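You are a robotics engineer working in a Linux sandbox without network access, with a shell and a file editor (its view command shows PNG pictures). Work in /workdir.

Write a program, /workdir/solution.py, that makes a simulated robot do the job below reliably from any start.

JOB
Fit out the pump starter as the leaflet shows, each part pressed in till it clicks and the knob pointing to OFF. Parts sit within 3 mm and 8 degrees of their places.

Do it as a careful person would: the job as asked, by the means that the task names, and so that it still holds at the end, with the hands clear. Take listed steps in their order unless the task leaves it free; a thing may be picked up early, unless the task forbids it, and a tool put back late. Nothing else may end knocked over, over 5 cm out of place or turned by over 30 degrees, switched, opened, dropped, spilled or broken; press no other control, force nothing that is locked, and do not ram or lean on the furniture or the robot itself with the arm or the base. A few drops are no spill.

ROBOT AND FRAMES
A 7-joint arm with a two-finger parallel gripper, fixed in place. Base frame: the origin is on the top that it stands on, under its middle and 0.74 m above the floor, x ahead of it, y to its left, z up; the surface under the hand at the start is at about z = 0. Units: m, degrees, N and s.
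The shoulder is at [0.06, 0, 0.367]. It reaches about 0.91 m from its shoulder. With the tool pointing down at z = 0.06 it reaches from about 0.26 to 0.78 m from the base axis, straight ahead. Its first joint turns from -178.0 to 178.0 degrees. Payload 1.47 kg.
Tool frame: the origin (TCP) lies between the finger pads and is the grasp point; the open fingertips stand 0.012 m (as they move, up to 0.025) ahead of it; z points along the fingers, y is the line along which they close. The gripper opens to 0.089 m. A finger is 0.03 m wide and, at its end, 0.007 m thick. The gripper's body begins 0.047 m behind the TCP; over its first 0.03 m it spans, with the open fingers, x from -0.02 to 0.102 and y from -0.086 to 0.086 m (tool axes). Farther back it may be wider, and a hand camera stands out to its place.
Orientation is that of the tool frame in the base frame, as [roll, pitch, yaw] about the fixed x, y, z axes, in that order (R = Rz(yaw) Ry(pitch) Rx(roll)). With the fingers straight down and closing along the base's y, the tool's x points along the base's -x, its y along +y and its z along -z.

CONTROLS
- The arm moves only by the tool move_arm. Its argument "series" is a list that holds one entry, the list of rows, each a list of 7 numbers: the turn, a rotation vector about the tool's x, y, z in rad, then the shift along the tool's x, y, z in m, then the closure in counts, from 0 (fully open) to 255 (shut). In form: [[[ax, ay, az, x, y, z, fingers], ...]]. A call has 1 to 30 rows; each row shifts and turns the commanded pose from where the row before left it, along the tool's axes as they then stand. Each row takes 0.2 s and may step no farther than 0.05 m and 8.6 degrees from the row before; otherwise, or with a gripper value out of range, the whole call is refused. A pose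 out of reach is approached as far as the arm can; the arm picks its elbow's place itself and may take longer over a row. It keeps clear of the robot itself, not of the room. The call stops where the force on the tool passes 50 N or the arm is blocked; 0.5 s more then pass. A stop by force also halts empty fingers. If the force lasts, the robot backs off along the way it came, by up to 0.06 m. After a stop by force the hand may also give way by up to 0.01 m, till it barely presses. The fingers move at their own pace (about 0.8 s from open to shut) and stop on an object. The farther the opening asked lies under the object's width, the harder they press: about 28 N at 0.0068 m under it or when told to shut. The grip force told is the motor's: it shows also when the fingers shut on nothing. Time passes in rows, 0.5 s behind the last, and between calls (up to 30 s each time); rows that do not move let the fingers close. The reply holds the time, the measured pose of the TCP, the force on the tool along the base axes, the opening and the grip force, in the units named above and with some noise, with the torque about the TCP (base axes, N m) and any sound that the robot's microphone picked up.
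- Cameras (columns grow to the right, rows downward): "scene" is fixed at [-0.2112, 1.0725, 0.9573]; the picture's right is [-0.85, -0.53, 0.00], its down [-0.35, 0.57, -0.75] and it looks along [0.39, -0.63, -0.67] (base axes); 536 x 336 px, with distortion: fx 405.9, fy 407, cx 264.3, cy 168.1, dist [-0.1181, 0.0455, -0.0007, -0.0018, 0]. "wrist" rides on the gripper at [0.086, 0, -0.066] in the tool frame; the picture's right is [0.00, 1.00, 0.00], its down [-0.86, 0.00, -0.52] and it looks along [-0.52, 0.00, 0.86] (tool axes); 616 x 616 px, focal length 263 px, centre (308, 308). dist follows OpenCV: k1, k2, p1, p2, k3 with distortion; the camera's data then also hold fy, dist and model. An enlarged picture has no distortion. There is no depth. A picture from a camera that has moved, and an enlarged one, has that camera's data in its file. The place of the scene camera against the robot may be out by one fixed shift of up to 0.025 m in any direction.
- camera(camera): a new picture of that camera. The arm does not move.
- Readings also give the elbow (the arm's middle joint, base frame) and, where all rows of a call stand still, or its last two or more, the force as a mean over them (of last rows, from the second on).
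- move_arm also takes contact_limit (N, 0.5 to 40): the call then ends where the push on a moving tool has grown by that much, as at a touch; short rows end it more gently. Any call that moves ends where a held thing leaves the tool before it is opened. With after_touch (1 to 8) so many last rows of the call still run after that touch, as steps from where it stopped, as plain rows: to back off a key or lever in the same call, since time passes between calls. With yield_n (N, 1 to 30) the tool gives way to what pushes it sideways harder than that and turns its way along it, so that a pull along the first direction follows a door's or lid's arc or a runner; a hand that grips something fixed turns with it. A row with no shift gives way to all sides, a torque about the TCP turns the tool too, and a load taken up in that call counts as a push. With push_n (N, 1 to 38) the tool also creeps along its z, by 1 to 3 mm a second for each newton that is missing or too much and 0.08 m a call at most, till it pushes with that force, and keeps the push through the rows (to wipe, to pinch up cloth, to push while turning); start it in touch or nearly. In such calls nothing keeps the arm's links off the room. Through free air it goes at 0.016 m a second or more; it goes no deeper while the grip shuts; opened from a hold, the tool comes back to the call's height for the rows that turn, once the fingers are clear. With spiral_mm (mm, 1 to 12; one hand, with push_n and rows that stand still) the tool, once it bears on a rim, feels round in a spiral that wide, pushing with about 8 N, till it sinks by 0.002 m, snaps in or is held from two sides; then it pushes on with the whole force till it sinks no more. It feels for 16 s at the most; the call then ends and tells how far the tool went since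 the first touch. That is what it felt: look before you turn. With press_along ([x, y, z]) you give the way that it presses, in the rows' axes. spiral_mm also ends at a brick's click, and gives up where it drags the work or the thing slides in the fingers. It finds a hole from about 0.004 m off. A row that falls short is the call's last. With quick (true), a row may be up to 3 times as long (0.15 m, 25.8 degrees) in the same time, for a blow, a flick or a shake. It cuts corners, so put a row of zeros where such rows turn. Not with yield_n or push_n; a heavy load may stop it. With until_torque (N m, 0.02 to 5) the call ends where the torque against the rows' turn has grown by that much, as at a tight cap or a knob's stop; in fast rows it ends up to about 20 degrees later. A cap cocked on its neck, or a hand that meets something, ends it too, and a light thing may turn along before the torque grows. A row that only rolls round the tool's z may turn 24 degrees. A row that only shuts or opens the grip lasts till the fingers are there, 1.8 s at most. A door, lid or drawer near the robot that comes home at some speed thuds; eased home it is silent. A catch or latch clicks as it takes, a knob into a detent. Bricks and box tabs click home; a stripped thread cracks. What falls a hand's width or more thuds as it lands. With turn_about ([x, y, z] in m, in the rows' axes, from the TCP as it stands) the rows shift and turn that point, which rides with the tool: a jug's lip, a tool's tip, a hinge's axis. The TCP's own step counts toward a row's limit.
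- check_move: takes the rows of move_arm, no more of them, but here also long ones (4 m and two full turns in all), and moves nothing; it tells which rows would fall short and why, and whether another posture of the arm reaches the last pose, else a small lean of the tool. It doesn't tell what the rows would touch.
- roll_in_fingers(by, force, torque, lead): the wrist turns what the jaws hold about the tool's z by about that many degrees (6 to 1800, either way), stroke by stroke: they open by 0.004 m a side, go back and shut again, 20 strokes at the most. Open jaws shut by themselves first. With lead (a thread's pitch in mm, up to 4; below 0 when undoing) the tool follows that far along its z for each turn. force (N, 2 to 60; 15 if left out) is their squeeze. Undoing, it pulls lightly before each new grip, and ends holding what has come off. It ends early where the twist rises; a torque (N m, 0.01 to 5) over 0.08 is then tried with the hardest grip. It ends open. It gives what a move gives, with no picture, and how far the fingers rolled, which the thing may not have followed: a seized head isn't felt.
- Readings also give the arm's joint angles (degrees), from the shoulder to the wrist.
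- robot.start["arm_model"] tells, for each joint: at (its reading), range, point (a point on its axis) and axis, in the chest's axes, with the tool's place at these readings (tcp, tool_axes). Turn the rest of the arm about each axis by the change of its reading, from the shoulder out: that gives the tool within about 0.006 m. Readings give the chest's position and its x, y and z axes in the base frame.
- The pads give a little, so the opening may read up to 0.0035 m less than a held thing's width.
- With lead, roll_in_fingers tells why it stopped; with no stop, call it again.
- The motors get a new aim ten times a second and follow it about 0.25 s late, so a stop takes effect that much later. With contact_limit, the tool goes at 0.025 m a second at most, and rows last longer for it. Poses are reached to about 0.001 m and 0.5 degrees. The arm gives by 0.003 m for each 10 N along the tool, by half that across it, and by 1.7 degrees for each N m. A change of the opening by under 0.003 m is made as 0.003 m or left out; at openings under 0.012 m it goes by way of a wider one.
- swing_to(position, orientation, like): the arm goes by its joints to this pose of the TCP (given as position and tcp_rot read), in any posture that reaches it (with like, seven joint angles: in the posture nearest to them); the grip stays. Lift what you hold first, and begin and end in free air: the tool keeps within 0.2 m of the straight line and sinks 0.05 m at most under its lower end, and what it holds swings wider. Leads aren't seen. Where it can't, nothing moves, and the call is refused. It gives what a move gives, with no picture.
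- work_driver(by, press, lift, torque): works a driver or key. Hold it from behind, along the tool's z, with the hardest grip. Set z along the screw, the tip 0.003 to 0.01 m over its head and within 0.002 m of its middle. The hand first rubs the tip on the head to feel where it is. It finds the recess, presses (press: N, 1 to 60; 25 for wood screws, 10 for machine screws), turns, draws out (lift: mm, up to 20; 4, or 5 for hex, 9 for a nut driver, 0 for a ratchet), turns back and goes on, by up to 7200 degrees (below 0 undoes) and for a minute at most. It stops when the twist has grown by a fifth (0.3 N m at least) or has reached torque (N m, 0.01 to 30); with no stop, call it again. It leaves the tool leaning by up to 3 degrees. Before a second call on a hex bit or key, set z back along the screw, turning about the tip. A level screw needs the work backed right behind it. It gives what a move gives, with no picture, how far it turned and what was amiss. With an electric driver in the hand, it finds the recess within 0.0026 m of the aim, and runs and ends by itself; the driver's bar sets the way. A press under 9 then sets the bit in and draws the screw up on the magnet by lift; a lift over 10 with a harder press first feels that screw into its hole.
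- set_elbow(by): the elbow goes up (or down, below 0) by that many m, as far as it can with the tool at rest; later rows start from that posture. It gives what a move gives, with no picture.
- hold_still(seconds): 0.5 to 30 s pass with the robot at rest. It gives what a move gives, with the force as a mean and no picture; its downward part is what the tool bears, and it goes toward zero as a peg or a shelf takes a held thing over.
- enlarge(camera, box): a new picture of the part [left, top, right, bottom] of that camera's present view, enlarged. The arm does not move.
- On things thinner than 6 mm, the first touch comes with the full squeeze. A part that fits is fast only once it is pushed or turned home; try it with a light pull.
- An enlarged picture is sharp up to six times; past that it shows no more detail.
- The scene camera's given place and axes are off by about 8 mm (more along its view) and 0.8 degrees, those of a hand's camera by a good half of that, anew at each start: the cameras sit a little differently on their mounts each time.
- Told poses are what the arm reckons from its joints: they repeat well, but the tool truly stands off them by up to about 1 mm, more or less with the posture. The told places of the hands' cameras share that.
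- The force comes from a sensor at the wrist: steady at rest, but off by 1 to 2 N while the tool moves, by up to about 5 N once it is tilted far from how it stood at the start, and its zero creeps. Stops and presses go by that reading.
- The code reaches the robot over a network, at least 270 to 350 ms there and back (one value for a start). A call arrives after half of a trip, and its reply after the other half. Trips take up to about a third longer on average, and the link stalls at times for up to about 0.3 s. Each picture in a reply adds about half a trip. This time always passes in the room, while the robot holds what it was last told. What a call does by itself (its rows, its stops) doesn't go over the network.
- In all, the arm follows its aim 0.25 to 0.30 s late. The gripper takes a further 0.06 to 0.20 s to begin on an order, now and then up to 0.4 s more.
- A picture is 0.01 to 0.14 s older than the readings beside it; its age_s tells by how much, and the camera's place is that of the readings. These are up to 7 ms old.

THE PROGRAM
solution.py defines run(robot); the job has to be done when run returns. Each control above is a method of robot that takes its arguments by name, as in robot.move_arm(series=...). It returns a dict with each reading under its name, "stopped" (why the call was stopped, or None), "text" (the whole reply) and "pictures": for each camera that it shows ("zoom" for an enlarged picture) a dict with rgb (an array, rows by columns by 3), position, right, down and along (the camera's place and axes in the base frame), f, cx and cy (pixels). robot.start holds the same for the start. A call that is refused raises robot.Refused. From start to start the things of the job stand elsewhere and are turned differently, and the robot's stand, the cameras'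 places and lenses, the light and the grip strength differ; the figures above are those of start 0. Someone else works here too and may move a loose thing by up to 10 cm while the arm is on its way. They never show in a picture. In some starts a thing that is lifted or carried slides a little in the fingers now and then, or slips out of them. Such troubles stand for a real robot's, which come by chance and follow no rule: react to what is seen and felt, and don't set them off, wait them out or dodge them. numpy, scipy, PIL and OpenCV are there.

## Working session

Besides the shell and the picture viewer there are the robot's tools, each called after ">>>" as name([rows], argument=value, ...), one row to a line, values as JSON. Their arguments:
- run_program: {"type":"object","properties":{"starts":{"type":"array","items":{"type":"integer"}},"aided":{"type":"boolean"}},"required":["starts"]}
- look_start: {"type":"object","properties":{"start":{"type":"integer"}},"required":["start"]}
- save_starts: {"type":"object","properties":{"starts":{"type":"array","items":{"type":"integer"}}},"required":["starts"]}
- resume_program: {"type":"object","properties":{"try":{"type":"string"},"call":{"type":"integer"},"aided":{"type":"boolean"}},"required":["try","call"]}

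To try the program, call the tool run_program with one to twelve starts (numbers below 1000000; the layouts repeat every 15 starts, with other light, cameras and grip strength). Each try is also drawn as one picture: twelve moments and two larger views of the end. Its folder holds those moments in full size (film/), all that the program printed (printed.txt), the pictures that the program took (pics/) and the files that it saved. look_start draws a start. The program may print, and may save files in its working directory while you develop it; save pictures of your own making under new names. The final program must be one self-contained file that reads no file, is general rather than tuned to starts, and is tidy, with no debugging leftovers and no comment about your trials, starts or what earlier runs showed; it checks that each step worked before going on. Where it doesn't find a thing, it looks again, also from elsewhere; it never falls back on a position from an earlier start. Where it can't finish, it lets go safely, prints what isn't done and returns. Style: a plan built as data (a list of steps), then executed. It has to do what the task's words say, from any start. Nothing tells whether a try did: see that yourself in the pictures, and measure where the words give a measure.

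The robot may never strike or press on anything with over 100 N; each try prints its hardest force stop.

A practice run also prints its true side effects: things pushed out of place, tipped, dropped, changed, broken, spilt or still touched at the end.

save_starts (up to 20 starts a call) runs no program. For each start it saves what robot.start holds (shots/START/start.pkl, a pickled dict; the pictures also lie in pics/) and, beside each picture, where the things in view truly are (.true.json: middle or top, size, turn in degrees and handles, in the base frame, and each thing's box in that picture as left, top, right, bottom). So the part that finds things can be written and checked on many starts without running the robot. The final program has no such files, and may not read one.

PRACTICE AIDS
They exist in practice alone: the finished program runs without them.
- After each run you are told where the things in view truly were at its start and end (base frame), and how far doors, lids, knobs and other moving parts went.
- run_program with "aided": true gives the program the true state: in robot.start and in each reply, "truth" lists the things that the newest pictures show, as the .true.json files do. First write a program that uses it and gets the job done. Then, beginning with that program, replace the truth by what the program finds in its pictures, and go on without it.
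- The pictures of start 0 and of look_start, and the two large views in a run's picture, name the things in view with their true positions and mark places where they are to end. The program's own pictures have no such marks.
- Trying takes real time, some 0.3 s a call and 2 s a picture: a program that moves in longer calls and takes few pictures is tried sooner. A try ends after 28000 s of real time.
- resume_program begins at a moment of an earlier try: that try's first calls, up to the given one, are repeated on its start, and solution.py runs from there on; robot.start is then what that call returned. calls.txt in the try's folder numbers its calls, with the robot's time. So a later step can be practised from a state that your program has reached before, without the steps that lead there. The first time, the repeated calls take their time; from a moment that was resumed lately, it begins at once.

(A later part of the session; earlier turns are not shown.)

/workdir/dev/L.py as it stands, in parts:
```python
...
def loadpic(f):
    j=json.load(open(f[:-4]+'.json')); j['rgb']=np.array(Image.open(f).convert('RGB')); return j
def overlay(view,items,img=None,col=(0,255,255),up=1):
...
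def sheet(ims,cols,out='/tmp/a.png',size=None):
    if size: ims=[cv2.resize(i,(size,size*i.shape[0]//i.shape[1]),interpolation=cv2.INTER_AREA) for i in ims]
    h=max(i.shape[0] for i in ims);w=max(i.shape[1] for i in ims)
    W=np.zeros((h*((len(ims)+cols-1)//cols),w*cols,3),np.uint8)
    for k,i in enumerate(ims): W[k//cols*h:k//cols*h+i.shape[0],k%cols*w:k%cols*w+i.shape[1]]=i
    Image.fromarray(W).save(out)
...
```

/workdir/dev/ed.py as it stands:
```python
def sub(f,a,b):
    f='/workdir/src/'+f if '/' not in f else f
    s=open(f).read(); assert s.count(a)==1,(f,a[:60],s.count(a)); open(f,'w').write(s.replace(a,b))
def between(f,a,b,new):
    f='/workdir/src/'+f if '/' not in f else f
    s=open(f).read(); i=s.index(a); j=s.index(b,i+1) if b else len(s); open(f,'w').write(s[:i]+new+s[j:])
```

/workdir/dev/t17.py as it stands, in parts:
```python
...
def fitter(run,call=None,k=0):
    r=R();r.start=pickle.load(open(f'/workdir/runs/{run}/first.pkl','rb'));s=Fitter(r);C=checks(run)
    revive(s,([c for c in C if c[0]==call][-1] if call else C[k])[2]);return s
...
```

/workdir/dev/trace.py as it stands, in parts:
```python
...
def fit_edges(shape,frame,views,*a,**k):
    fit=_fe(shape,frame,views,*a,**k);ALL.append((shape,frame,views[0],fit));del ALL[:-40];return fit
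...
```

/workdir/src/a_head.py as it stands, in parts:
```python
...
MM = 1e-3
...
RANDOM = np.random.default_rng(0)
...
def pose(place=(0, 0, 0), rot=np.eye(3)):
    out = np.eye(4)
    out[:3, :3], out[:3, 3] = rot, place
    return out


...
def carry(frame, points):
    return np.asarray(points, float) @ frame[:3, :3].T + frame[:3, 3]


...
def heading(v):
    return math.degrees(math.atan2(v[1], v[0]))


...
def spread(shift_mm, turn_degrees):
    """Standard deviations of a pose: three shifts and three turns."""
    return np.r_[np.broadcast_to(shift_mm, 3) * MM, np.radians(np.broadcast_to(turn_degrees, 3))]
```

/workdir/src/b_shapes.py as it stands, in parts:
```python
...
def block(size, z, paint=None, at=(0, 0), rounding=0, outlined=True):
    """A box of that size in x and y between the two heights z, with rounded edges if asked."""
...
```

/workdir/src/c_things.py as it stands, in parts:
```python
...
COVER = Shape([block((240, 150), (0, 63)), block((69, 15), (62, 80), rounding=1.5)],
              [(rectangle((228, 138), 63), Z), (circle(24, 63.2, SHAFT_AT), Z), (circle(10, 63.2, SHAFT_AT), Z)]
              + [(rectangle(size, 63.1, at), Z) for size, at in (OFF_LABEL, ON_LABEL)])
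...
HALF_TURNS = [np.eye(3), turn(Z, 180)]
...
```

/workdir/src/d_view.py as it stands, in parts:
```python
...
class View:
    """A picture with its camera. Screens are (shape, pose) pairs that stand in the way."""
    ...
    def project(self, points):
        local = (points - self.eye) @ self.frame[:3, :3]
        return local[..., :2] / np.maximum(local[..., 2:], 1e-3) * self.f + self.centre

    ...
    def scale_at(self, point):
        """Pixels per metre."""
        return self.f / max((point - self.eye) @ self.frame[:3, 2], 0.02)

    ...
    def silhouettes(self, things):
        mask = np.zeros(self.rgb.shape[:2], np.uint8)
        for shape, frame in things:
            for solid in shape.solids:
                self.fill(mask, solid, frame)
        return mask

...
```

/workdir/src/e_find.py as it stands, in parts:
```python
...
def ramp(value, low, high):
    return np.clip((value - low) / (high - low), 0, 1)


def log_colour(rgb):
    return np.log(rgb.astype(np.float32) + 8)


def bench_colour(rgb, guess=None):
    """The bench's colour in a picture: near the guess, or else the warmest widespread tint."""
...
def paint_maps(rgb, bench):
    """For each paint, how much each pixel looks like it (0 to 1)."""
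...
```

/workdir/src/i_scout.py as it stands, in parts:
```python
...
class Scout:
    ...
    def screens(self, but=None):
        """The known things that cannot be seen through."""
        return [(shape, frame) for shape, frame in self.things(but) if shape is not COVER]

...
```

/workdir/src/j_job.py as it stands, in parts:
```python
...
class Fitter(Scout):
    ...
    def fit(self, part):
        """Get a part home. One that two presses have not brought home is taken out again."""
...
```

View /tmp/a.png

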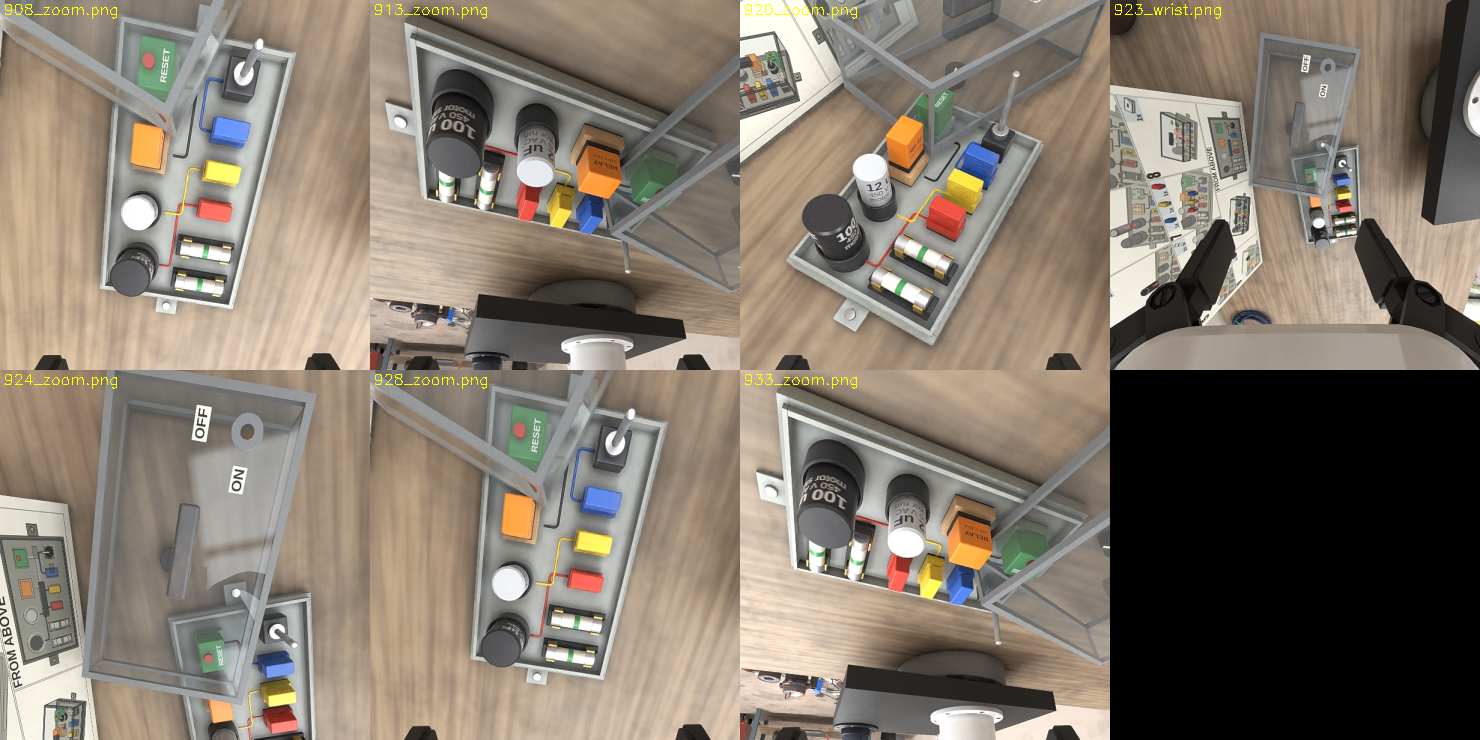

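```bash
cd /workdir/dev; export OMP_NUM_THREADS=1; cat > t24.py <<'E'
from t17 import *
s=fitter('021_start45',k=-1)
def pic(n):
    f=glob.glob(f'/workdir/runs/021_start45/pics/{n}_*.png')[0];p=loadpic(f)
    return View({**p,'position':np.array(p['position'])-s.hand.offset},s.hand.mount)
if __name__=='__main__':
    ims=[]
    for n in (924,920,913):
        v=pic(n);rgb=v.rgb;b=bench_colour(rgb,s.bench);l=log_colour(cv2.GaussianBlur(rgb,(0,0),1))-b.astype('f');rg,gb=l[...,0]-l[...,1],l[...,1]-l[...,2]
        ims+=[np.uint8(np.dstack([ramp(-gb,0,.4)]*3)*255),np.uint8(np.dstack([ramp(-rg,0,.4)]*3)*255),np.uint8(np.dstack([paint_maps(rgb,b)['grey']]*3)*255)]
    sheet(ims,3,size=400)
E
python3 t24.py
```

```text
(no output)
```

View /tmp/a.png

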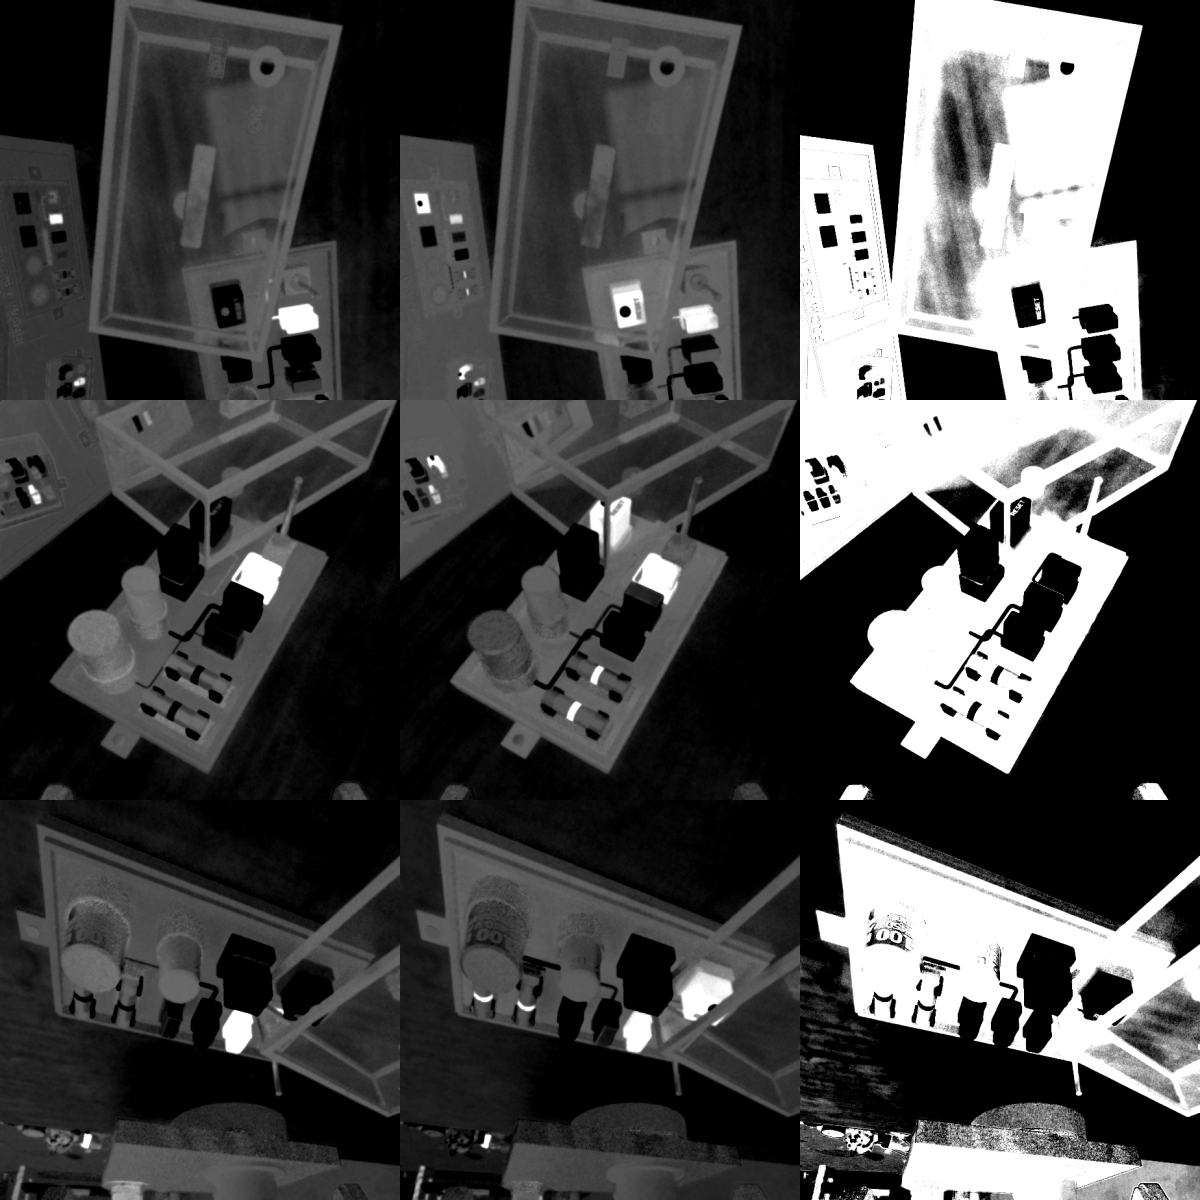

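```bash
cd /workdir/dev; export OMP_NUM_THREADS=1; python3 - <<'E'
from ed import *
s=open('/workdir/src/e_find.py').read()
s=s.rstrip('\n')+'''


def bar_map(view, bench):
    """For each pixel: the edge there as a vector of its doubled angle, and how clearly it is not bare bench."""
    dx, dy = (cv2.Sobel(view.tones, -1, *order, scale=0.25) for order in ((1, 0), (0, 1)))
    power = (dx ** 2 + dy ** 2).sum(2) + 1e-9
    weight = ramp(np.sqrt(power), 0.03, 0.09) / power
    tinted = (1 - paint_maps(view.rgb, bench)["bench"]) * (1 - 0.5 * view.silhouettes(view.screens))
    return np.dstack([weight * (dy ** 2 - dx ** 2).sum(2), -2 * weight * (dx * dy).sum(2), tinted]).astype(np.float32)


def find_tilted_cover(views, near, bench):
    """The Fit of a cover that rests aslant on something, from the bars of its frame in several views."""
    bars = np.vstack([block((236, 146), (2, 61)).edges, [[[-0.034, 0, 0.08], [0.034, 0, 0.08]]] * 2])
    maps = [bar_map(view, bench) for view in views]

    def posed(x):
        """x holds the place, the height of the lowest corner, and the turns."""
        rots = Rotation.from_euler("xyz", x[:, 3:]).as_matrix()
        drop = (rots[:, 2] @ COVER.corners.T).min(1)
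        return rots, np.c_[x[:, :2], np.abs(x[:, 2]) - drop] - rots[..., 2] * [0.06, 0.06, 0]

    def rate(x, blurred):
        rots, places = posed(x)
        ends = (bars.reshape(-1, 3) @ rots.transpose(0, 2, 1) + places[:, None]).reshape(len(x), -1, 2, 3)
        total = 0
        for view, evidence in zip(views, blurred):
            a, b = np.moveaxis(view.project(ends), 2, 0)
            angle = 2 * np.arctan2((b - a)[..., 1], (b - a)[..., 0])
            pixels = np.linspace(a, b, 9, axis=2, dtype=np.float32)[:, :, 1:-1].reshape(len(x), -1, 2)
            seen = cv2.remap(evidence, pixels, None, cv2.INTER_LINEAR).reshape(*angle.shape, -1, 3).mean(2)
            total += (seen[..., 0] * np.cos(angle) + seen[..., 1] * np.sin(angle) + 0.2 * seen[..., 2]).mean(1)
        return total

    x = RANDOM.normal([*near[:2], 0, 0, 0, 0], spread([60, 60, 20], [12, 12, 180]), (15000, 6))
    for keep, blur in ((600, 10), (150, 5), (30, 2.5)):
        blurred = [cv2.GaussianBlur(m, (0, 0), blur * MM * view.scale_at(near)) for m, view in zip(maps, views)]
        x = x[np.argsort(-rate(x, blurred))[:keep]]
        for _ in range(60):
            tried = x + RANDOM.normal(0, blur * spread(0.5, 0.25), x.shape)
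            x = np.where((rate(tried, blurred) > rate(x, blurred))[:, None], tried, x)
    rots, places = posed(x[np.argsort(-rate(x, blurred))[:3]])
    fits = [fit_edges(COVER, pose(place, rot @ half), views, spread(8, 4), (4, 2, 1))
            for rot, place in zip(rots, places) for half in HALF_TURNS]
    return max(fits, key=lambda fit: fit.agreement)


'''
open('/workdir/src/e_find.py','w').write(s)
E
cat > t25.py <<'E'
from t24 import *
V=[pic(n) for n in (924,920,913)];s.parts[9].frame=None
for v in V: v.screens=s.screens()
for near in ([.38,-.01,.05],[.33,.03,.05],[.42,-.07,.05]):
    t=time.time();f=find_tilted_cover(V,np.array(near),s.bench);print(f.agreement,f.seen,carry(f.frame,COVER.middle)*1e3,heading(f.frame[:3,0]),f.frame[2,:3],time.time()-t)
sheet([overlay(v,[(COVER,f.frame)]) for v in V],3,size=500)
E
python3 t25.py
```

```text
0.8340080971659919 0.95260663507109 [368.6   -8.55  52.18] -109.60629618832276 [-0.05 -0.07  1.  ] 2.8724379539489746
0.8340080971659919 0.95260663507109 [368.6   -8.55  52.18] -109.60644967504817 [-0.05 -0.07  1.  ] 2.993962526321411
0.8367071524966262 0.95260663507109 [368.6   -8.55  52.18] -109.60722093759091 [-0.05 -0.07  1.  ] 3.1242637634277344
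```

View /tmp/a.png

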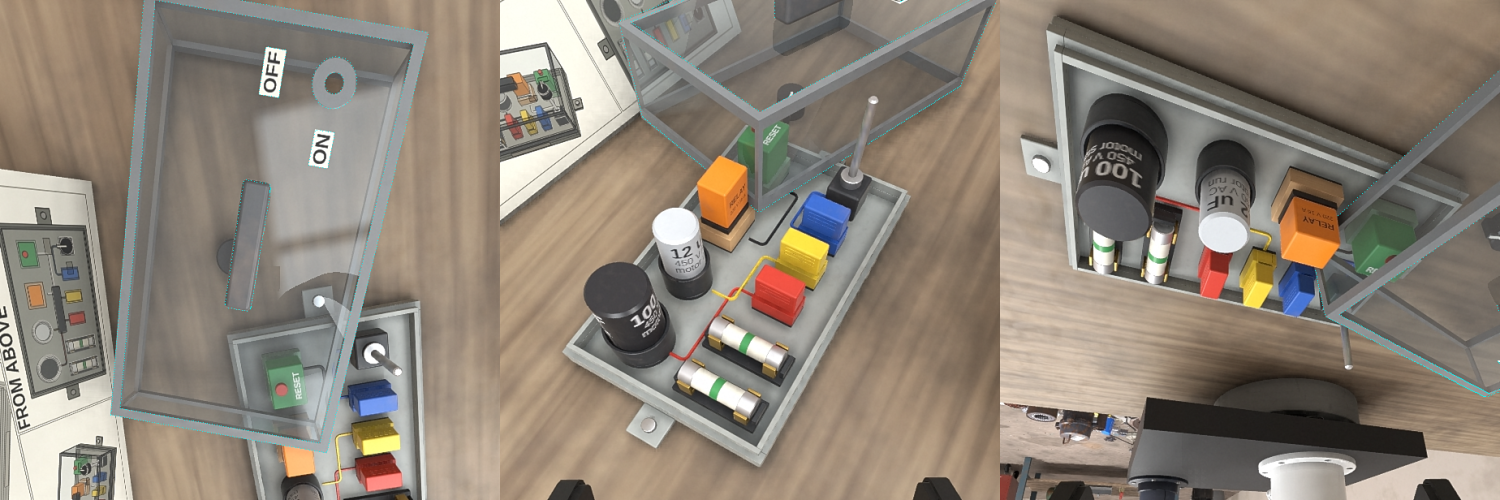

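```bash
cd /workdir; wc -l src/*.py; cat dev/mk.sh; cat src/i_scout.py
```

```text
    94 src/a_head.py
    90 src/b_shapes.py
   170 src/c_things.py
   193 src/d_view.py
   405 src/e_find.py
   123 src/f_arm.py
   477 src/g_room.py
   123 src/h_hand.py
   295 src/i_scout.py
   336 src/j_job.py
    56 src/k_plan.py
  2362 total
#!/bin/bash
cd /workdir; cat src/[a-z]_*.py ${@/#/dev/} > solution.py; python3 -m py_compile solution.py
# ---------------------------------------------------------------------------------------------
# Looking round the bench
# ---------------------------------------------------------------------------------------------

ROUGHLY_LEVEL = spread([15, 15, 8], [1.5, 1.5, 5])
SCREWED_DOWN = spread([15, 15, 0.02], [0.02, 0.02, 3])


def solve_mount(views, frames):
    """The camera's correction and the one pose of a thing that best explain where each view saw it."""
    marks = rectangle((0.2, 0.14), 0)
    sightings = [inverse(view.frame) @ frame for view, frame in zip(views, frames)]

    def misses(x):
        mount, common = pose(x[:3], turn_by(x[3:6])), carry(nudged(frames[0], x[6:]), marks)
        seen = [carry(view.told @ mount @ s, marks) - common for view, s in zip(views, sightings)]
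        return np.r_[np.ravel(seen), 0.05 * x[:3], common[:, 2]] / MM

    x = optimize.least_squares(misses, np.zeros(12), loss="soft_l1", x_scale=0.01).x
    return x[:6], nudged(frames[0], x[6:])


class Scout:
    """Knows where things are, and looks for them."""

    def __init__(self, robot):
        self.hand, self.chart, self.parts = Hand(robot), Chart(), leaflet_parts()
        self.starter = self.leaflet = self.bench = None
        self.load, self.posts, self.last_views = np.zeros((0, 4)), [], []
        self.first_pictures = robot.start["pictures"]

    def things(self, but=None):
        known = [(STAND, np.eye(4))]
        if self.starter is not None:
            known += [(STARTER, self.starter), *backdrop(self.leaflet)]
        return known + [(p.kind.shape, p.frame) for p in self.parts if p.frame is not None and p is not but]

    def screens(self, but=None):
        """The known things that cannot be seen through."""
        return [(shape, frame) for shape, frame in self.things(but) if shape is not COVER]

    def navigator(self, but=None):
        return Navigator(self.hand.chain, Room(self.things(but), self.chart))

    def balls(self):
        return np.vstack([hand_balls(self.hand.opening), self.load])

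    def go(self, posture, but=None):
        for waypoint in self.navigator(but).route(self.hand.posture, posture, self.balls()):
            self.hand.swing(waypoint)

    def viewpoints(self, target, distance):
        """Postures to look at a place from, the handiest first."""
        found = self.navigator().viewpoints(self.hand.camera, target, distance, self.balls())
        return sorted(found, key=lambda v: v[2] + 0.3 * np.abs(v[1] - self.hand.posture).max())

    def go_and_face(self, target, distance):
        found = self.viewpoints(target, distance)
        if found:
            self.go(found[0][1])
        return bool(found)

    def spot_starter_in(self, view):
        bench = bench_colour(view.rgb, self.bench)
        score, frame = spot_starter(view, bench) if bench is not None else (0, None)
        if score > 0.6:
            self.starter, self.leaflet = frame, spot_leaflet(view, bench, frame)[1]
        return score > 0.6

    def sweep(self):
        """Views from the fixed camera and from a hand that is held high and close in."""
        yield View(self.first_pictures["scene"])
        yield self.hand.look()
        for swing in sorted(range(-90, 91, 45), key=lambda a: abs(math.radians(a) - self.hand.posture[0])):
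            tucked = np.radians([swing, -35, 0, 125, 0, 60, 0])
            self.hand.swing(np.r_[self.hand.posture[0], tucked[1:]])
            self.hand.swing(tucked)
            yield self.hand.look()
            yield View(self.hand.robot.camera(camera="scene")["pictures"]["scene"])

    def find_starter(self):
        for view in self.sweep():
            if self.spot_starter_in(view) and self.go_and_face(self.starter[:3, 3], 0.38):
                above = self.hand.look()
                behind = inverse(self.starter) @ self.leaflet
                if self.spot_starter_in(above):
                    self.leaflet = self.starter @ behind
                    self.bench = bench_colour(above.rgb)
                    return
        raise Setback("the starter is not to be seen")

    def fit_starter(self, view):
        rough = spot_starter(view, bench_colour(view.rgb, self.bench))[1]
        fits = [fit_edges(STARTER, shifted(rough, z * Z), [view], ROUGHLY_LEVEL, (7, 4, 2, 1, 0.7))
                for z in (-0.007, 0, 0.007)]
        return max(fits, key=lambda fit: fit.agreement)

    def calibration_postures(self, count):
        """Postures whose views of the starter tell most about the camera's place on the hand."""
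        corners = carry(self.starter, rectangle((0.24, 0.15), 0))
        aims = carry(self.starter, [(0, 0, 0), (-0.16, 0, 0), (0.16, 0, 0), (0, -0.14, 0), (0, 0.1, 0)])
        options = []
        for tool, posture, cost in itertools.chain(*[self.viewpoints(aim, 0.26) for aim in aims]):
            lens = self.hand.lens_at(tool)
            pixels = lens.project(corners)
            if cost < 1.2 and lens.holds(pixels, 5).all() and pixels[:, 1].max() < 0.63 * lens.size[1]:
                slopes = np.zeros((6, 9))
                slopes[:3, :3] = slopes[3:, 3:6] = lens.frame[:3, :3]
                slopes[:3, 3:6] = np.cross(lens.frame[:3, :3].T, self.starter[:3, 3] - lens.eye).T
                slopes[[0, 1, 5], [6, 7, 8]] = 1
                slopes /= spread(0.4, [0.5, 0.5, 0.1])[:, None]
                options.append((posture, cost, slopes.T @ slopes))
        known, chosen = np.diag(1 / np.r_[spread(6, 0.6), 0.02, 0.02, 0.1] ** 2), []
        while options and len(chosen) < count:
            best = options.pop(int(np.argmax([np.linalg.slogdet(known + gain)[1] - 0.5 * cost - 0.1 * abs(q[6])
                                              for q, cost, gain in options])))
            known = known + best[2]
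            chosen.append(best[0])
        return sorted(chosen, key=lambda q: q[6] * -np.sign(self.hand.posture[6]))

    def calibrate(self):
        """Find where the camera truly sits on the hand, and the starter, from views all round it."""
        tools, views, frames = [], [], []
        for posture in self.calibration_postures(8):
            self.go(posture)
            self.hand.call("hold_still", seconds=0.5)
            view = self.hand.look(self.starter[:3, 3], 0.17)
            fit = self.fit_starter(view)
            if fit.agreement > 0.5:
                tools.append(self.hand.tool)
                views.append(view)
                frames.append(fit.frame)
        if len(views) < 4:
            raise Setback("the starter does not show clearly enough")
        self.hand.reconcile(tools, views)
        mount, starter = solve_mount(views, frames)
        for view in views:
            view.remount(mount)
        level = pose([*starter[:2, 3], 0], turn(Z, heading(starter[:3, 0])))
        fit = fit_edges(STARTER, starter, views, SCREWED_DOWN, (2, 1.2, 0.7), level, mount=mount)
        if fit.agreement < 0.5:
            raise Setback("the views of the starter do not agree")
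        self.leaflet = fit.frame @ inverse(self.starter) @ self.leaflet
        self.starter, self.hand.mount = fit.frame, fit.mount

    def find_leaflet(self):
        for _ in range(3):
            self.go_and_face(self.leaflet[:3, 3] - 0.05 * self.leaflet[:3, 1], 0.38)
            view, before = self.hand.look(), self.leaflet
            score, self.leaflet = spot_leaflet(view, bench_colour(view.rgb, self.bench), self.starter)
            if score > 0.85 and gap_between(before, self.leaflet)[0] < 0.05:
                return

    def chart_view(self):
        view = self.hand.look()
        self.bench = bench_colour(view.rgb, self.bench)
        self.chart.update(view, self.bench, self.things())
        return view

    def examine(self, part, place):
        """Look closely at a place; the part's pose if it rests there."""
        kind = part.kind
        view = self.hand.look(place, kind.shape.radius + 0.035, self.screens(part))
        fit, share = find_part(kind, view, place, self.bench)
        if fit and fit.agreement > 0.55 and fit.seen > 0.7 and share > kind.least_share:
            return afloat(kind.shape, fit.frame)

    def examine_cover(self, rough, view=None):
        view = view or self.hand.look(carry(rough, COVER.middle), 0.17)
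        fits = [fit_edges(COVER, rough @ pose(rot=half), [view], spread([15, 15, 0.7], [0.3, 0.3, 6]), (8, 4, 2, 1))
                for half in HALF_TURNS]
        fit = max(fits, key=lambda f: f.agreement)
        if fit.agreement > 0.55 and fit.seen > 0.6:
            return fit.frame

    def scan(self):
        """Look closely at whatever in the present view could be a part that is missing."""
        view, grid = self.chart_view(), Grid(1.5 * MM)
        missing = sorted((p for p in self.parts if p.frame is None), key=lambda p: p.kind is not COVER_KIND)
        maps = None
        for part in missing:
            if part.kind is COVER_KIND:
                score, rough = spot_cover(view, self.bench, self.things())
                part.frame = self.examine_cover(rough) if score > 0.55 else None
            else:
                maps = maps or paint_maps(grid.rectify(view, 0.015, self.things()), self.bench)
                known = [(carry(p.frame, p.kind.shape.middle), p.kind.shape.radius) for p in self.parts
                         if p.frame is not None and p.kind is not COVER_KIND]
                places = [place for place in patches_of(part.kind, maps, grid)
                          if all(np.linalg.norm((place - at)[:2]) > 0.8 * radius for at, radius in known)
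                          and np.linalg.norm(place[:2] - view.eye[:2]) < 1.1 * view.eye[2]]
                part.frame = next((f for f in (self.examine(part, p) for p in places[:4]) if f is not None), None)
                part.hints += [p for p in places[:4] if all(np.linalg.norm(p - hint) > 0.03 for hint in part.hints)]
            if part.frame is not None:
                self.chart.explain(part.kind.shape, part.frame)

    def scan_at(self, station):
        if self.go_and_face(station, 0.36):
            self.scan()

    def stations(self, near):
        """Places from which the whole bench is seen, beginning with the given one."""
        lattice = [(x, y, 0) for x in np.arange(-0.5, 0.51, 0.25) for y in (-0.3, -0.1, 0.1)]
        stations = [s for s in carry(self.starter, lattice) if 0.2 < np.linalg.norm((s - SHOULDER)[:2]) < 0.9]
        return [near, *sorted(stations, key=lambda s: np.linalg.norm(s - near))]

    def posts_round(self, middle, marks):
        """Three postures that show all the marks: from above, and from two sides far apart."""
        options = []
        for tool, posture, cost in self.viewpoints(middle, 0.28):
            lens = self.hand.lens_at(tool)
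            pixels, sight = lens.project(marks), unit(lens.eye - middle)
            if lens.holds(pixels, 5).all() and sight[2] > 0.7:
                options.append((posture, cost + 4 * ramp(pixels[:, 1].max() / lens.size[1], 0.6, 1), sight))
        chosen = sorted(options, key=lambda o: o[1] + angle_between(o[2], Z) / 10)[:1]
        while 0 < len(chosen) < 3:
            chosen.append(min(options, key=lambda o: o[1] - min(angle_between(o[2], c[2]) for c in chosen) / 10))
        return [posture for posture, _, _ in chosen]

    def views_from(self, posts, middle, half_width):
        views = []
        self.hand.set_fingers(OPENINGS[-1])
        for posture in posts:
            self.go(posture)
            self.hand.call("hold_still", seconds=0.5)
            views.append(self.hand.look(middle, half_width, self.screens()))
        return views

    def views_of_starter(self):
        middle, corners = self.starter[:3, 3] + 0.03 * Z, carry(self.starter, rectangle((0.26, 0.17), 0.03))
        self.posts = self.posts or self.posts_round(middle, corners)
        return self.views_from(self.posts, middle, 0.17)

    def accept_tumbled(self, part, views, earlier, middle):
        fit, share = find_tumbled(part.kind, views, earlier, middle, self.bench)
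        if fit.agreement > 0.55 and share > part.kind.least_share:
            part.frame = afloat(part.kind.shape, fit.frame)
            self.chart.explain(part.kind.shape, part.frame)
        return part.frame is not None

    def look_on_starter(self, part):
        """A part that has fallen on the starter shows as a change against the last views of it."""
        views = self.views_of_starter()
        for middle in spot_changes(views, self.last_views, self.starter, self.bench):
            if self.accept_tumbled(part, views, self.last_views, middle):
                return

    def follow_hints(self, part, reach):
        """A part that leans on something is made out from several sides."""
        for away, place in sorted((np.linalg.norm(hint - part.lost_at), tuple(hint)) for hint in part.hints):
            place = np.array(place)
            posts = self.posts_round(place, place[None]) if away < reach else []
            if posts and self.accept_tumbled(part, self.views_from(posts, place, 0.08), (), place):
                return

    def look_round(self, part):
        """Chart the bench round a part anew, from several sides."""
        middle = carry(part.frame, part.kind.shape.middle) * [1, 1, 0]
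        for x, y in rectangle((0.16, 0.16), 0)[:, :2]:
            self.scan_at(middle + [x, y, 0])

    def survey(self):
        for station in self.stations(self.starter[:3, 3]):
            if any(part.frame is None for part in self.parts):
                self.scan_at(station)
        self.last_views = self.views_of_starter()

    def lose(self, part):
        part.lost_at, part.frame = carry(part.frame, part.kind.shape.middle) * [1, 1, 0], None
        part.in_socket = part.pressed = False
        part.hints = []

    def locate(self, part):
        """Take a fresh look at a loose part and at the bench round it, and search for it if need be."""
        if part.frame is not None:
            middle = carry(part.frame, part.kind.shape.middle)
            if not self.go_and_face(middle, 0.36):
                return
            self.chart_view()
            seen = self.examine_cover(part.frame) if part.kind is COVER_KIND else self.examine(part, middle)
            if seen is None:
                self.lose(part)
            else:
                part.frame = seen
        part.lost_at = self.starter[:3, 3] if part.lost_at is None else part.lost_at
        near, *others = [partial(self.scan_at, station) for station in self.stations(part.lost_at)]
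        looks = [near, partial(self.look_on_starter, part), partial(self.follow_hints, part, 0.15), *others,
                 partial(self.follow_hints, part, np.inf)]
        for look in looks:
            if part.frame is None:
                look()
        if part.frame is None:
            raise Setback("it is not to be found")
```

```bash
cd /workdir; cat src/j_job.py src/k_plan.py
```

```text
# ---------------------------------------------------------------------------------------------
# The job
# ---------------------------------------------------------------------------------------------

UNMOVED = spread(0.05, 0.05)
JUST_GRIPPED = spread([2, 2, 0.4], [0.5, 0.5, 5])
IN_FINGERS = spread([3, 0.3, 3], [0.5, 8, 0.5])  # along the tool's axes
SLIGHTLY = spread([1, 1, 0.5], [0.15, 0.15, 0.3])
IN_SOCKET = spread([0.5, 0.5, 3], [2, 2, 2])
RIM_FORCE, LIFT_FORCE, FULL_FORCE = 9.0, 20.0, 46.0


class Fitter(Scout):
    """Takes the parts to their seats."""

    def __init__(self, robot):
        super().__init__(robot)
        self.held = self.grip = None

    def planner(self, part, frame=None):
        return Planner(self.navigator(part), self.hand.posture, part.kind, part.frame if frame is None else frame,
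                       self.starter @ part.seat, part.failed_grips)

    def view_of(self, part, frame):
        shape = part.kind.shape
        return self.hand.look(carry(frame, shape.middle), shape.radius + 0.02, self.screens(part))

    def confirm(self, part, expected):
        """The part's pose from the present view; it has to rest about where it is expected."""
        view = self.view_of(part, expected)
        fit = fit_edges(part.kind.shape, expected, [view], ON_BENCH, (4, 2, 1, 0.6))
        if fit.agreement < 0.55 or fit.seen < 0.3:
            self.lose(part)
            raise Setback("it is not where it was")
        part.frame = righted(part.kind, [view], afloat(part.kind.shape, fit.frame), doubt=0.04)
        return part.frame

    def keep_hold(self, hold):
        self.grip.hold, self.load = hold, load_balls(self.held.kind.shape, hold)

    def first_hold(self, part, source):
        """The part's pose in the fingers that have just shut on it, while the bench still bears it."""
        view = self.view_of(part, source)
        shut = view.tool @ self.grip.hold
        if gap_between(source, shut)[1] < 3:
            guesses, leeway = [shifted(shut, (source - shut)[2, 3] * Z)], JUST_GRIPPED
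        else:
            guesses, leeway = [nudged(source, step_between(source, shut) * k / 3) for k in range(4)], spread(3, 6)
        fits = [fit_edges(part.kind.shape, guess, [view], leeway, (3, 1.5, 0.7)) for guess in guesses]
        fit = max(fits, key=lambda f: f.agreement)
        if fit.agreement > 0.45:
            self.keep_hold(inverse(view.tool) @ fit.frame)

    def is_holding(self):
        return self.held is not None and self.hand.opening > self.grip.width - 5 * MM

    def keep_grip(self):
        if not self.is_holding():
            raise Setback("it has slipped out of the fingers")

    def check_hold(self):
        """See that the part is still in the fingers, and follow it if it has slid."""
        hand, part = self.hand, self.held
        self.keep_grip()
        view, shape = self.view_of(part, hand.tool @ self.grip.hold), part.kind.shape
        expected, axes = view.tool @ self.grip.hold, view.tool[:3, :3]
        stay = fit_edges(shape, expected, [view], UNMOVED, (0.7,))
        if stay.agreement > 0.85:
            return
        pivots = [view.tool @ pose(rot=turn(Y, a)) @ self.grip.hold for a in (0, -8, 8)]
        fits = [fit_edges(shape, raised(guess, -drop * MM), [view], IN_FINGERS, (3, 1.5, 0.7), axes=axes)
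                for guess in pivots for drop in (-4, 0, 4, 8, 12)]
        fit = max(fits, key=lambda f: f.agreement - 10 * gap_between(expected, f.frame)[0])
        if fit.agreement > max(stay.agreement + 0.15, 0.5):
            self.keep_hold(inverse(view.tool) @ fit.frame)
        elif stay.agreement < 0.3:
            raise Setback("it has shifted in the fingers")

    def take(self, part, grip):
        hand = self.hand
        hand.set_fingers(grip.pick.opening)
        self.go(grip.pick.posture)
        source = self.confirm(part, grip.source)
        far, angle = gap_between(source, grip.source)
        if far > 5 * MM or angle > 8:
            raise Setback("it lies a little differently")
        grasp = source @ inverse(grip.source) @ grip.pick.tool
        pick = replace(grip.pick, tool=grasp, hover=shifted(grasp, (grip.pick.hover - grip.pick.tool)[:3, 3]))
        hand.glide(pick.hover)
        if not hand.glide(grasp, 0.005, contact_limit=8) and gap_between(hand.tool, grasp)[0] > 2.5 * MM:
            self.back_off(part, pick, "the fingers met something")
        hand.set_fingers(0)
        skew = math.radians(gap_between(grasp @ grip.hold, source)[1])
        if not -4 * MM < hand.opening - grip.width < 2 * MM + 0.03 * math.sin(skew):
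            self.back_off(part, pick, "the fingers did not close on it")
        self.held, self.grip = part, replace(grip, source=source, pick=pick)
        self.keep_hold(grip.hold)
        self.first_hold(part, source)
        if not hand.glide(pick.hover, 0.01, contact_limit=LIFT_FORCE) and hand.touched:
            self.back_off(part, pick, "it is caught on something")
        part.frame = None
        if hand.stopped:
            raise Setback("it has slipped out of the fingers")

    def back_off(self, part, pick, why):
        """Give up a grip that has failed."""
        part.failed_grips.append(pick.tool)
        self.held, self.load = None, np.zeros((0, 4))
        self.hand.set_fingers(pick.opening)
        self.hand.glide(pick.hover, contact_limit=LIFT_FORCE)
        raise Setback(why)

    def let_go(self, frame, place):
        """Open the fingers on a part that is left in this pose, and rise from it."""
        hand, self.held.frame = self.hand, frame
        self.held, self.load = None, np.zeros((0, 4))
        hand.set_fingers(place.opening)
        hand.glide(shifted(hand.aim, (place.hover - place.tool)[:3, 3]), 0.01)

    def put_down(self, move):
        """Set the held part on the bench, by touch."""
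        hand = self.hand
        for _ in range(3):
            self.go(move.place.posture)
            self.check_hold()
            down = move.target @ inverse(self.grip.hold)
            if gap_between(down, move.place.tool)[1] < 5:
                break
            move = self.move_from_hand(move.target)
            if not move:
                raise Setback("it has turned too far in the fingers")
        if hand.glide(raised(down, 0.03), contact_limit=8) and hand.glide(raised(down, 0.004), 0.005, contact_limit=8):
            hand.glide(raised(down, -0.003), 0.6 * MM, contact_limit=3)
        self.keep_grip()
        self.let_go(move.target, move.place)

    def move_from_hand(self, like):
        """A place on the bench for the held part, where it lies as it does in that pose."""
        planner, hand = self.planner(self.held, like), self.hand
        here = Reach(hand.tool, hand.tool, hand.posture, hand.opening, 0)
        return planner.bench_move([(replace(self.grip, pick=here), planner.up)])

    def socket_of(self, part):
        """The part's seat, as the camera sees the starter from here."""
        hand, seat = self.hand, self.starter @ part.seat
        screens = [(p.kind.shape, p.frame) for p in self.parts if p.frame is not None and p.kind is not COVER_KIND]
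        if part.kind is not COVER_KIND:
            screens.append((part.kind.shape, hand.tool @ self.grip.hold))
        view = hand.look(seat[:3, 3], 0.2 if part.kind is COVER_KIND else 0.11, screens)
        fit = fit_edges(STARTER, self.starter, [view], SLIGHTLY, (1.5, 0.8, 0.5))
        return fit.frame @ part.seat if fit.agreement > 0.6 else seat

    def press(self, home, rim):
        """Push straight down; whether it clicked or bore the full force at its seat.

        While the tool is above the height rim, a light force ends the push.
        """
        hand = self.hand
        rest, clicks, firm = hand.force, hand.clicks, False
        for _ in range(60):
            force, left = hand.force - rest, (hand.tool - home)[2, 3]
            spare = (RIM_FORCE if left > rim else FULL_FORCE) - np.linalg.norm(force)
            firm = spare < 1.5 and abs(left) < 1.5 * MM
            if hand.clicks > clicks or spare < 1.5 or left < -2.5 * MM:
                break
            if not hand.push(np.clip(spare / 3.2, 0.5, 2.5) * MM, force):
                break
        hand.relax()
        return firm or hand.clicks > clicks

    def feel_for_socket(self):
        hand = self.hand
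        hand.run_rows([np.zeros(6)] * 5, push_n=10, spiral_mm=3, press_along=(-hand.tool[2, :3]).tolist())
        hand.aim = raised(hand.tool, -0.45 * MM * max(hand.force[2], 0))
        hand.relax()

    def insert(self, move):
        """Bring the held part over its socket and push it in."""
        hand, part = self.hand, self.held
        travel, clicks = part.kind.travel * MM, hand.clicks
        rim = travel - 2.5 * MM
        self.go(move.place.posture)
        self.check_hold()
        seat = self.starter @ part.seat
        if gap_between(seat @ inverse(self.grip.hold), move.place.tool)[1] > 10:
            raise Setback("it has turned too far in the fingers")
        hand.glide(raised(seat @ inverse(self.grip.hold), (move.place.hover - move.place.tool)[2, 3]))
        for attempt in range(3):
            if not hand.glide(raised(seat @ inverse(self.grip.hold), travel + 5 * MM), 0.005, contact_limit=8):
                break
            self.check_hold()
            seat = self.socket_of(part)
            home = seat @ inverse(self.grip.hold)
            hand.settle(raised(home, travel + 2.5 * MM))
            self.keep_grip()
            self.press(home, rim)
            if attempt and (hand.tool - home)[2, 3] > rim + part.kind.cradle * MM:
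                self.feel_for_socket()
                self.press(home, rim)
            self.keep_grip()
            seen = self.seen_in_socket(part) if hand.clicks == clicks else Fit(seat, 1, 1)
            standing = seen.frame if seen.agreement > 0.6 else hand.tool @ self.grip.hold
            if (standing - seat)[2, 3] < rim + part.kind.cradle * MM:
                part.in_socket, part.pressed = True, hand.clicks > clicks
                return self.let_go(standing, move.place)
        hand.glide(raised(hand.tool, part.kind.headroom * MM), contact_limit=LIFT_FORCE)
        raise Setback("it does not find its socket")

    def press_in(self, part):
        """Press with the fingertips on a part that stands in its socket."""
        hand, reach = self.hand, self.planner(part).press_reach()
        hand.set_fingers(reach.opening)
        self.go(reach.posture)
        hand.glide(reach.hover)
        hand.settle(raised(reach.tool, (part.kind.travel + 4) * MM))
        part.pressed |= self.press(reach.tool, (part.kind.travel + 1) * MM)
        hand.glide(reach.hover, 0.01)
        hand.set_fingers(0.06)

    def seen_in_socket(self, part):
        """The Fit of a part that stands somewhere on its way into its socket."""
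        seat, shape = self.starter @ part.seat, part.kind.shape
        view = self.view_of(part, seat)
        fits = [fit_edges(shape, raised(seat, z * MM), [view], IN_SOCKET, (2, 1, 0.6))
                for z in np.arange(0, part.kind.travel + 3, 3)]
        fit = max(fits, key=lambda f: f.agreement)
        return replace(fit, frame=righted(part.kind, [view], fit.frame, doubt=0.08))

    def inspect(self, part):
        """A part is fitted once it has been pressed and is seen at its seat."""
        seat, fit = self.starter @ part.seat, self.seen_in_socket(part)
        far, angle = gap_between(seat, fit.frame)
        part.fitted = part.pressed and fit.agreement > 0.45 and far < 2.5 * MM and angle < 6
        part.frame = seat if part.fitted else fit.frame
        part.in_socket = angle < 45
        part.pressed &= part.in_socket
        if fit.agreement < 0.4:
            self.lose(part)
            raise Setback("it does not stand in its socket")

    def carry_out(self, part, move):
        self.take(part, move.grip)
        if move.to_seat:
            self.insert(move)
        else:
            self.put_down(move)

    @staticmethod
    def is_apart(part, other, frame):
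        """Whether the part in that pose would leave the hand room at the other one."""
        return gap_between(frame, other.frame)[0] > part.kind.shape.radius + 0.1

    def make_room_for(self, part):
        """Put aside the loose part that is in the way of this one."""
        loose = [p for p in self.parts if p is not part and p.frame is not None and not p.in_socket]
        for other in sorted(loose, key=lambda p: gap_between(p.frame, part.frame)[0] - p.kind.shape.radius)[:3]:
            frame, other.frame = other.frame, None
            helps = self.planner(part).next_move()
            other.frame = frame
            move = helps and self.planner(other).move_aside(partial(self.is_apart, other, part))
            if move:
                return self.carry_out(other, move)
        self.look_round(part)
        raise Setback("there is no way to take it")

    def advance(self, part):
        """Take the part one move nearer to being fitted."""
        if part.in_socket:
            self.press_in(part)
        else:
            move = self.planner(part).next_move()
            self.carry_out(part, move) if move else self.make_room_for(part)
        if part.in_socket:
            self.inspect(part)

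    def fit(self, part):
        """Get a part home. One that two presses have not brought home is taken out again."""
        if not part.in_socket:
            self.locate(part)
        presses = 0
        for _ in range(8):
            if part.fitted:
                self.last_views = self.views_of_starter()
                return
            presses = presses + 1 if part.in_socket else 0
            part.in_socket &= presses <= 2 or part.pressed
            self.advance(part)
        raise Setback("it does not go home")

    def lay_ready(self, part, cover):
        """Move a part if the fitted cover would stand in the way of taking it."""
        self.locate(part)
        frame, cover.frame = cover.frame, self.starter @ cover.seat
        planner = self.planner(part)
        cover.frame = frame
        move = planner.next_move()
        if move is None or move.cost > 3:
            move = self.planner(part).move_aside(planner.is_handy)
            if move:
                self.carry_out(part, move)

    def withdraw(self):
        """Take the open hand up and away from the work."""
        self.hand.set_fingers(OPENINGS[-1])
        if not self.go_and_face(self.starter[:3, 3], 0.38):
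            self.hand.glide(raised(self.hand.tool, 0.1))

    def recover(self):
        """After a setback: set down by touch whatever is still in the fingers, and give the part up for lost."""
        hand, part = self.hand, self.held
        if part is None:
            return
        hand.call("hold_still", seconds=1)
        hand.glide(raised(hand.tool, 0.015), contact_limit=LIFT_FORCE)
        if hand.opening > 4 * MM and not hand.touched:
            back = Move(self.grip, self.grip.source, self.grip.pick, 0)
            move = self.move_from_hand(back.target) or back
            self.go(move.place.posture)
            hand.glide(move.place.hover)
            hand.glide(raised(move.place.tool, -0.01), 0.002, contact_limit=4)
            self.let_go(move.target, move.place)
        else:
            part.frame, self.held, self.load = hand.tool @ self.grip.hold, None, np.zeros((0, 4))
            hand.set_fingers(self.grip.pick.opening)
            hand.glide(raised(hand.tool, 0.03), contact_limit=LIFT_FORCE)
        self.lose(part)

    def stand_down(self):
        """Leave off: lower what is still held till it rests, open the fingers and rise."""
        hand = self.hand
        if self.is_holding():
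            hand.glide(raised(hand.tool, -hand.tool[2, 3]), 0.005, contact_limit=4)
            hand.set_fingers(min(hand.opening + 0.01, OPENINGS[-1]))
        hand.glide(raised(hand.tool, 0.08), 0.005, contact_limit=10)


# ---------------------------------------------------------------------------------------------
# The plan
# ---------------------------------------------------------------------------------------------

@dataclass
class Step:
    """A piece of the job. Its action checks its own outcome and raises a Setback if that is amiss."""
    name: str
    action: partial
    tries: int = 3


def make_plan(fitter):
    *inside, cover, knob = fitter.parts
    return [Step("find the starter", fitter.find_starter),
            Step("calibrate the hand camera", fitter.calibrate),
            Step("find the leaflet and the wall", fitter.find_leaflet),
            Step("survey the bench", fitter.survey),
            *[Step(f"fit the {part.name}", partial(fitter.fit, part), 8) for part in inside],
            Step("lay the knob ready", partial(fitter.lay_ready, knob, cover), 4),
            Step("fit the cover", partial(fitter.fit, cover), 8),
            Step("fit the knob, pointing to OFF", partial(fitter.fit, knob), 8),
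            Step("take the hand clear", fitter.withdraw)]


def attempt(name, action):
    """Whether the action went through."""
    try:
        action()
    except Exception as trouble:
        print(f"{name}: {trouble}")
        return False
    return True


def execute(plan, fitter):
    """Carry out the steps in their order, and give back those that are left undone."""
    for k, step in enumerate(plan):
        for _ in range(step.tries):
            if attempt(step.name, step.action):
                break
            if not any(attempt("free the hand", fitter.recover) for _ in range(3)):
                return plan[k:]
        else:
            return plan[k:]
    return []


def run(robot):
    fitter = Fitter(robot)
    undone = execute(make_plan(fitter), fitter)
    if undone:
        attempt("stand down", fitter.stand_down)
        print("Not done: " + "; ".join(step.name for step in undone) + ".")
    else:
        print("Every part is pressed home and the knob points to OFF.")
```

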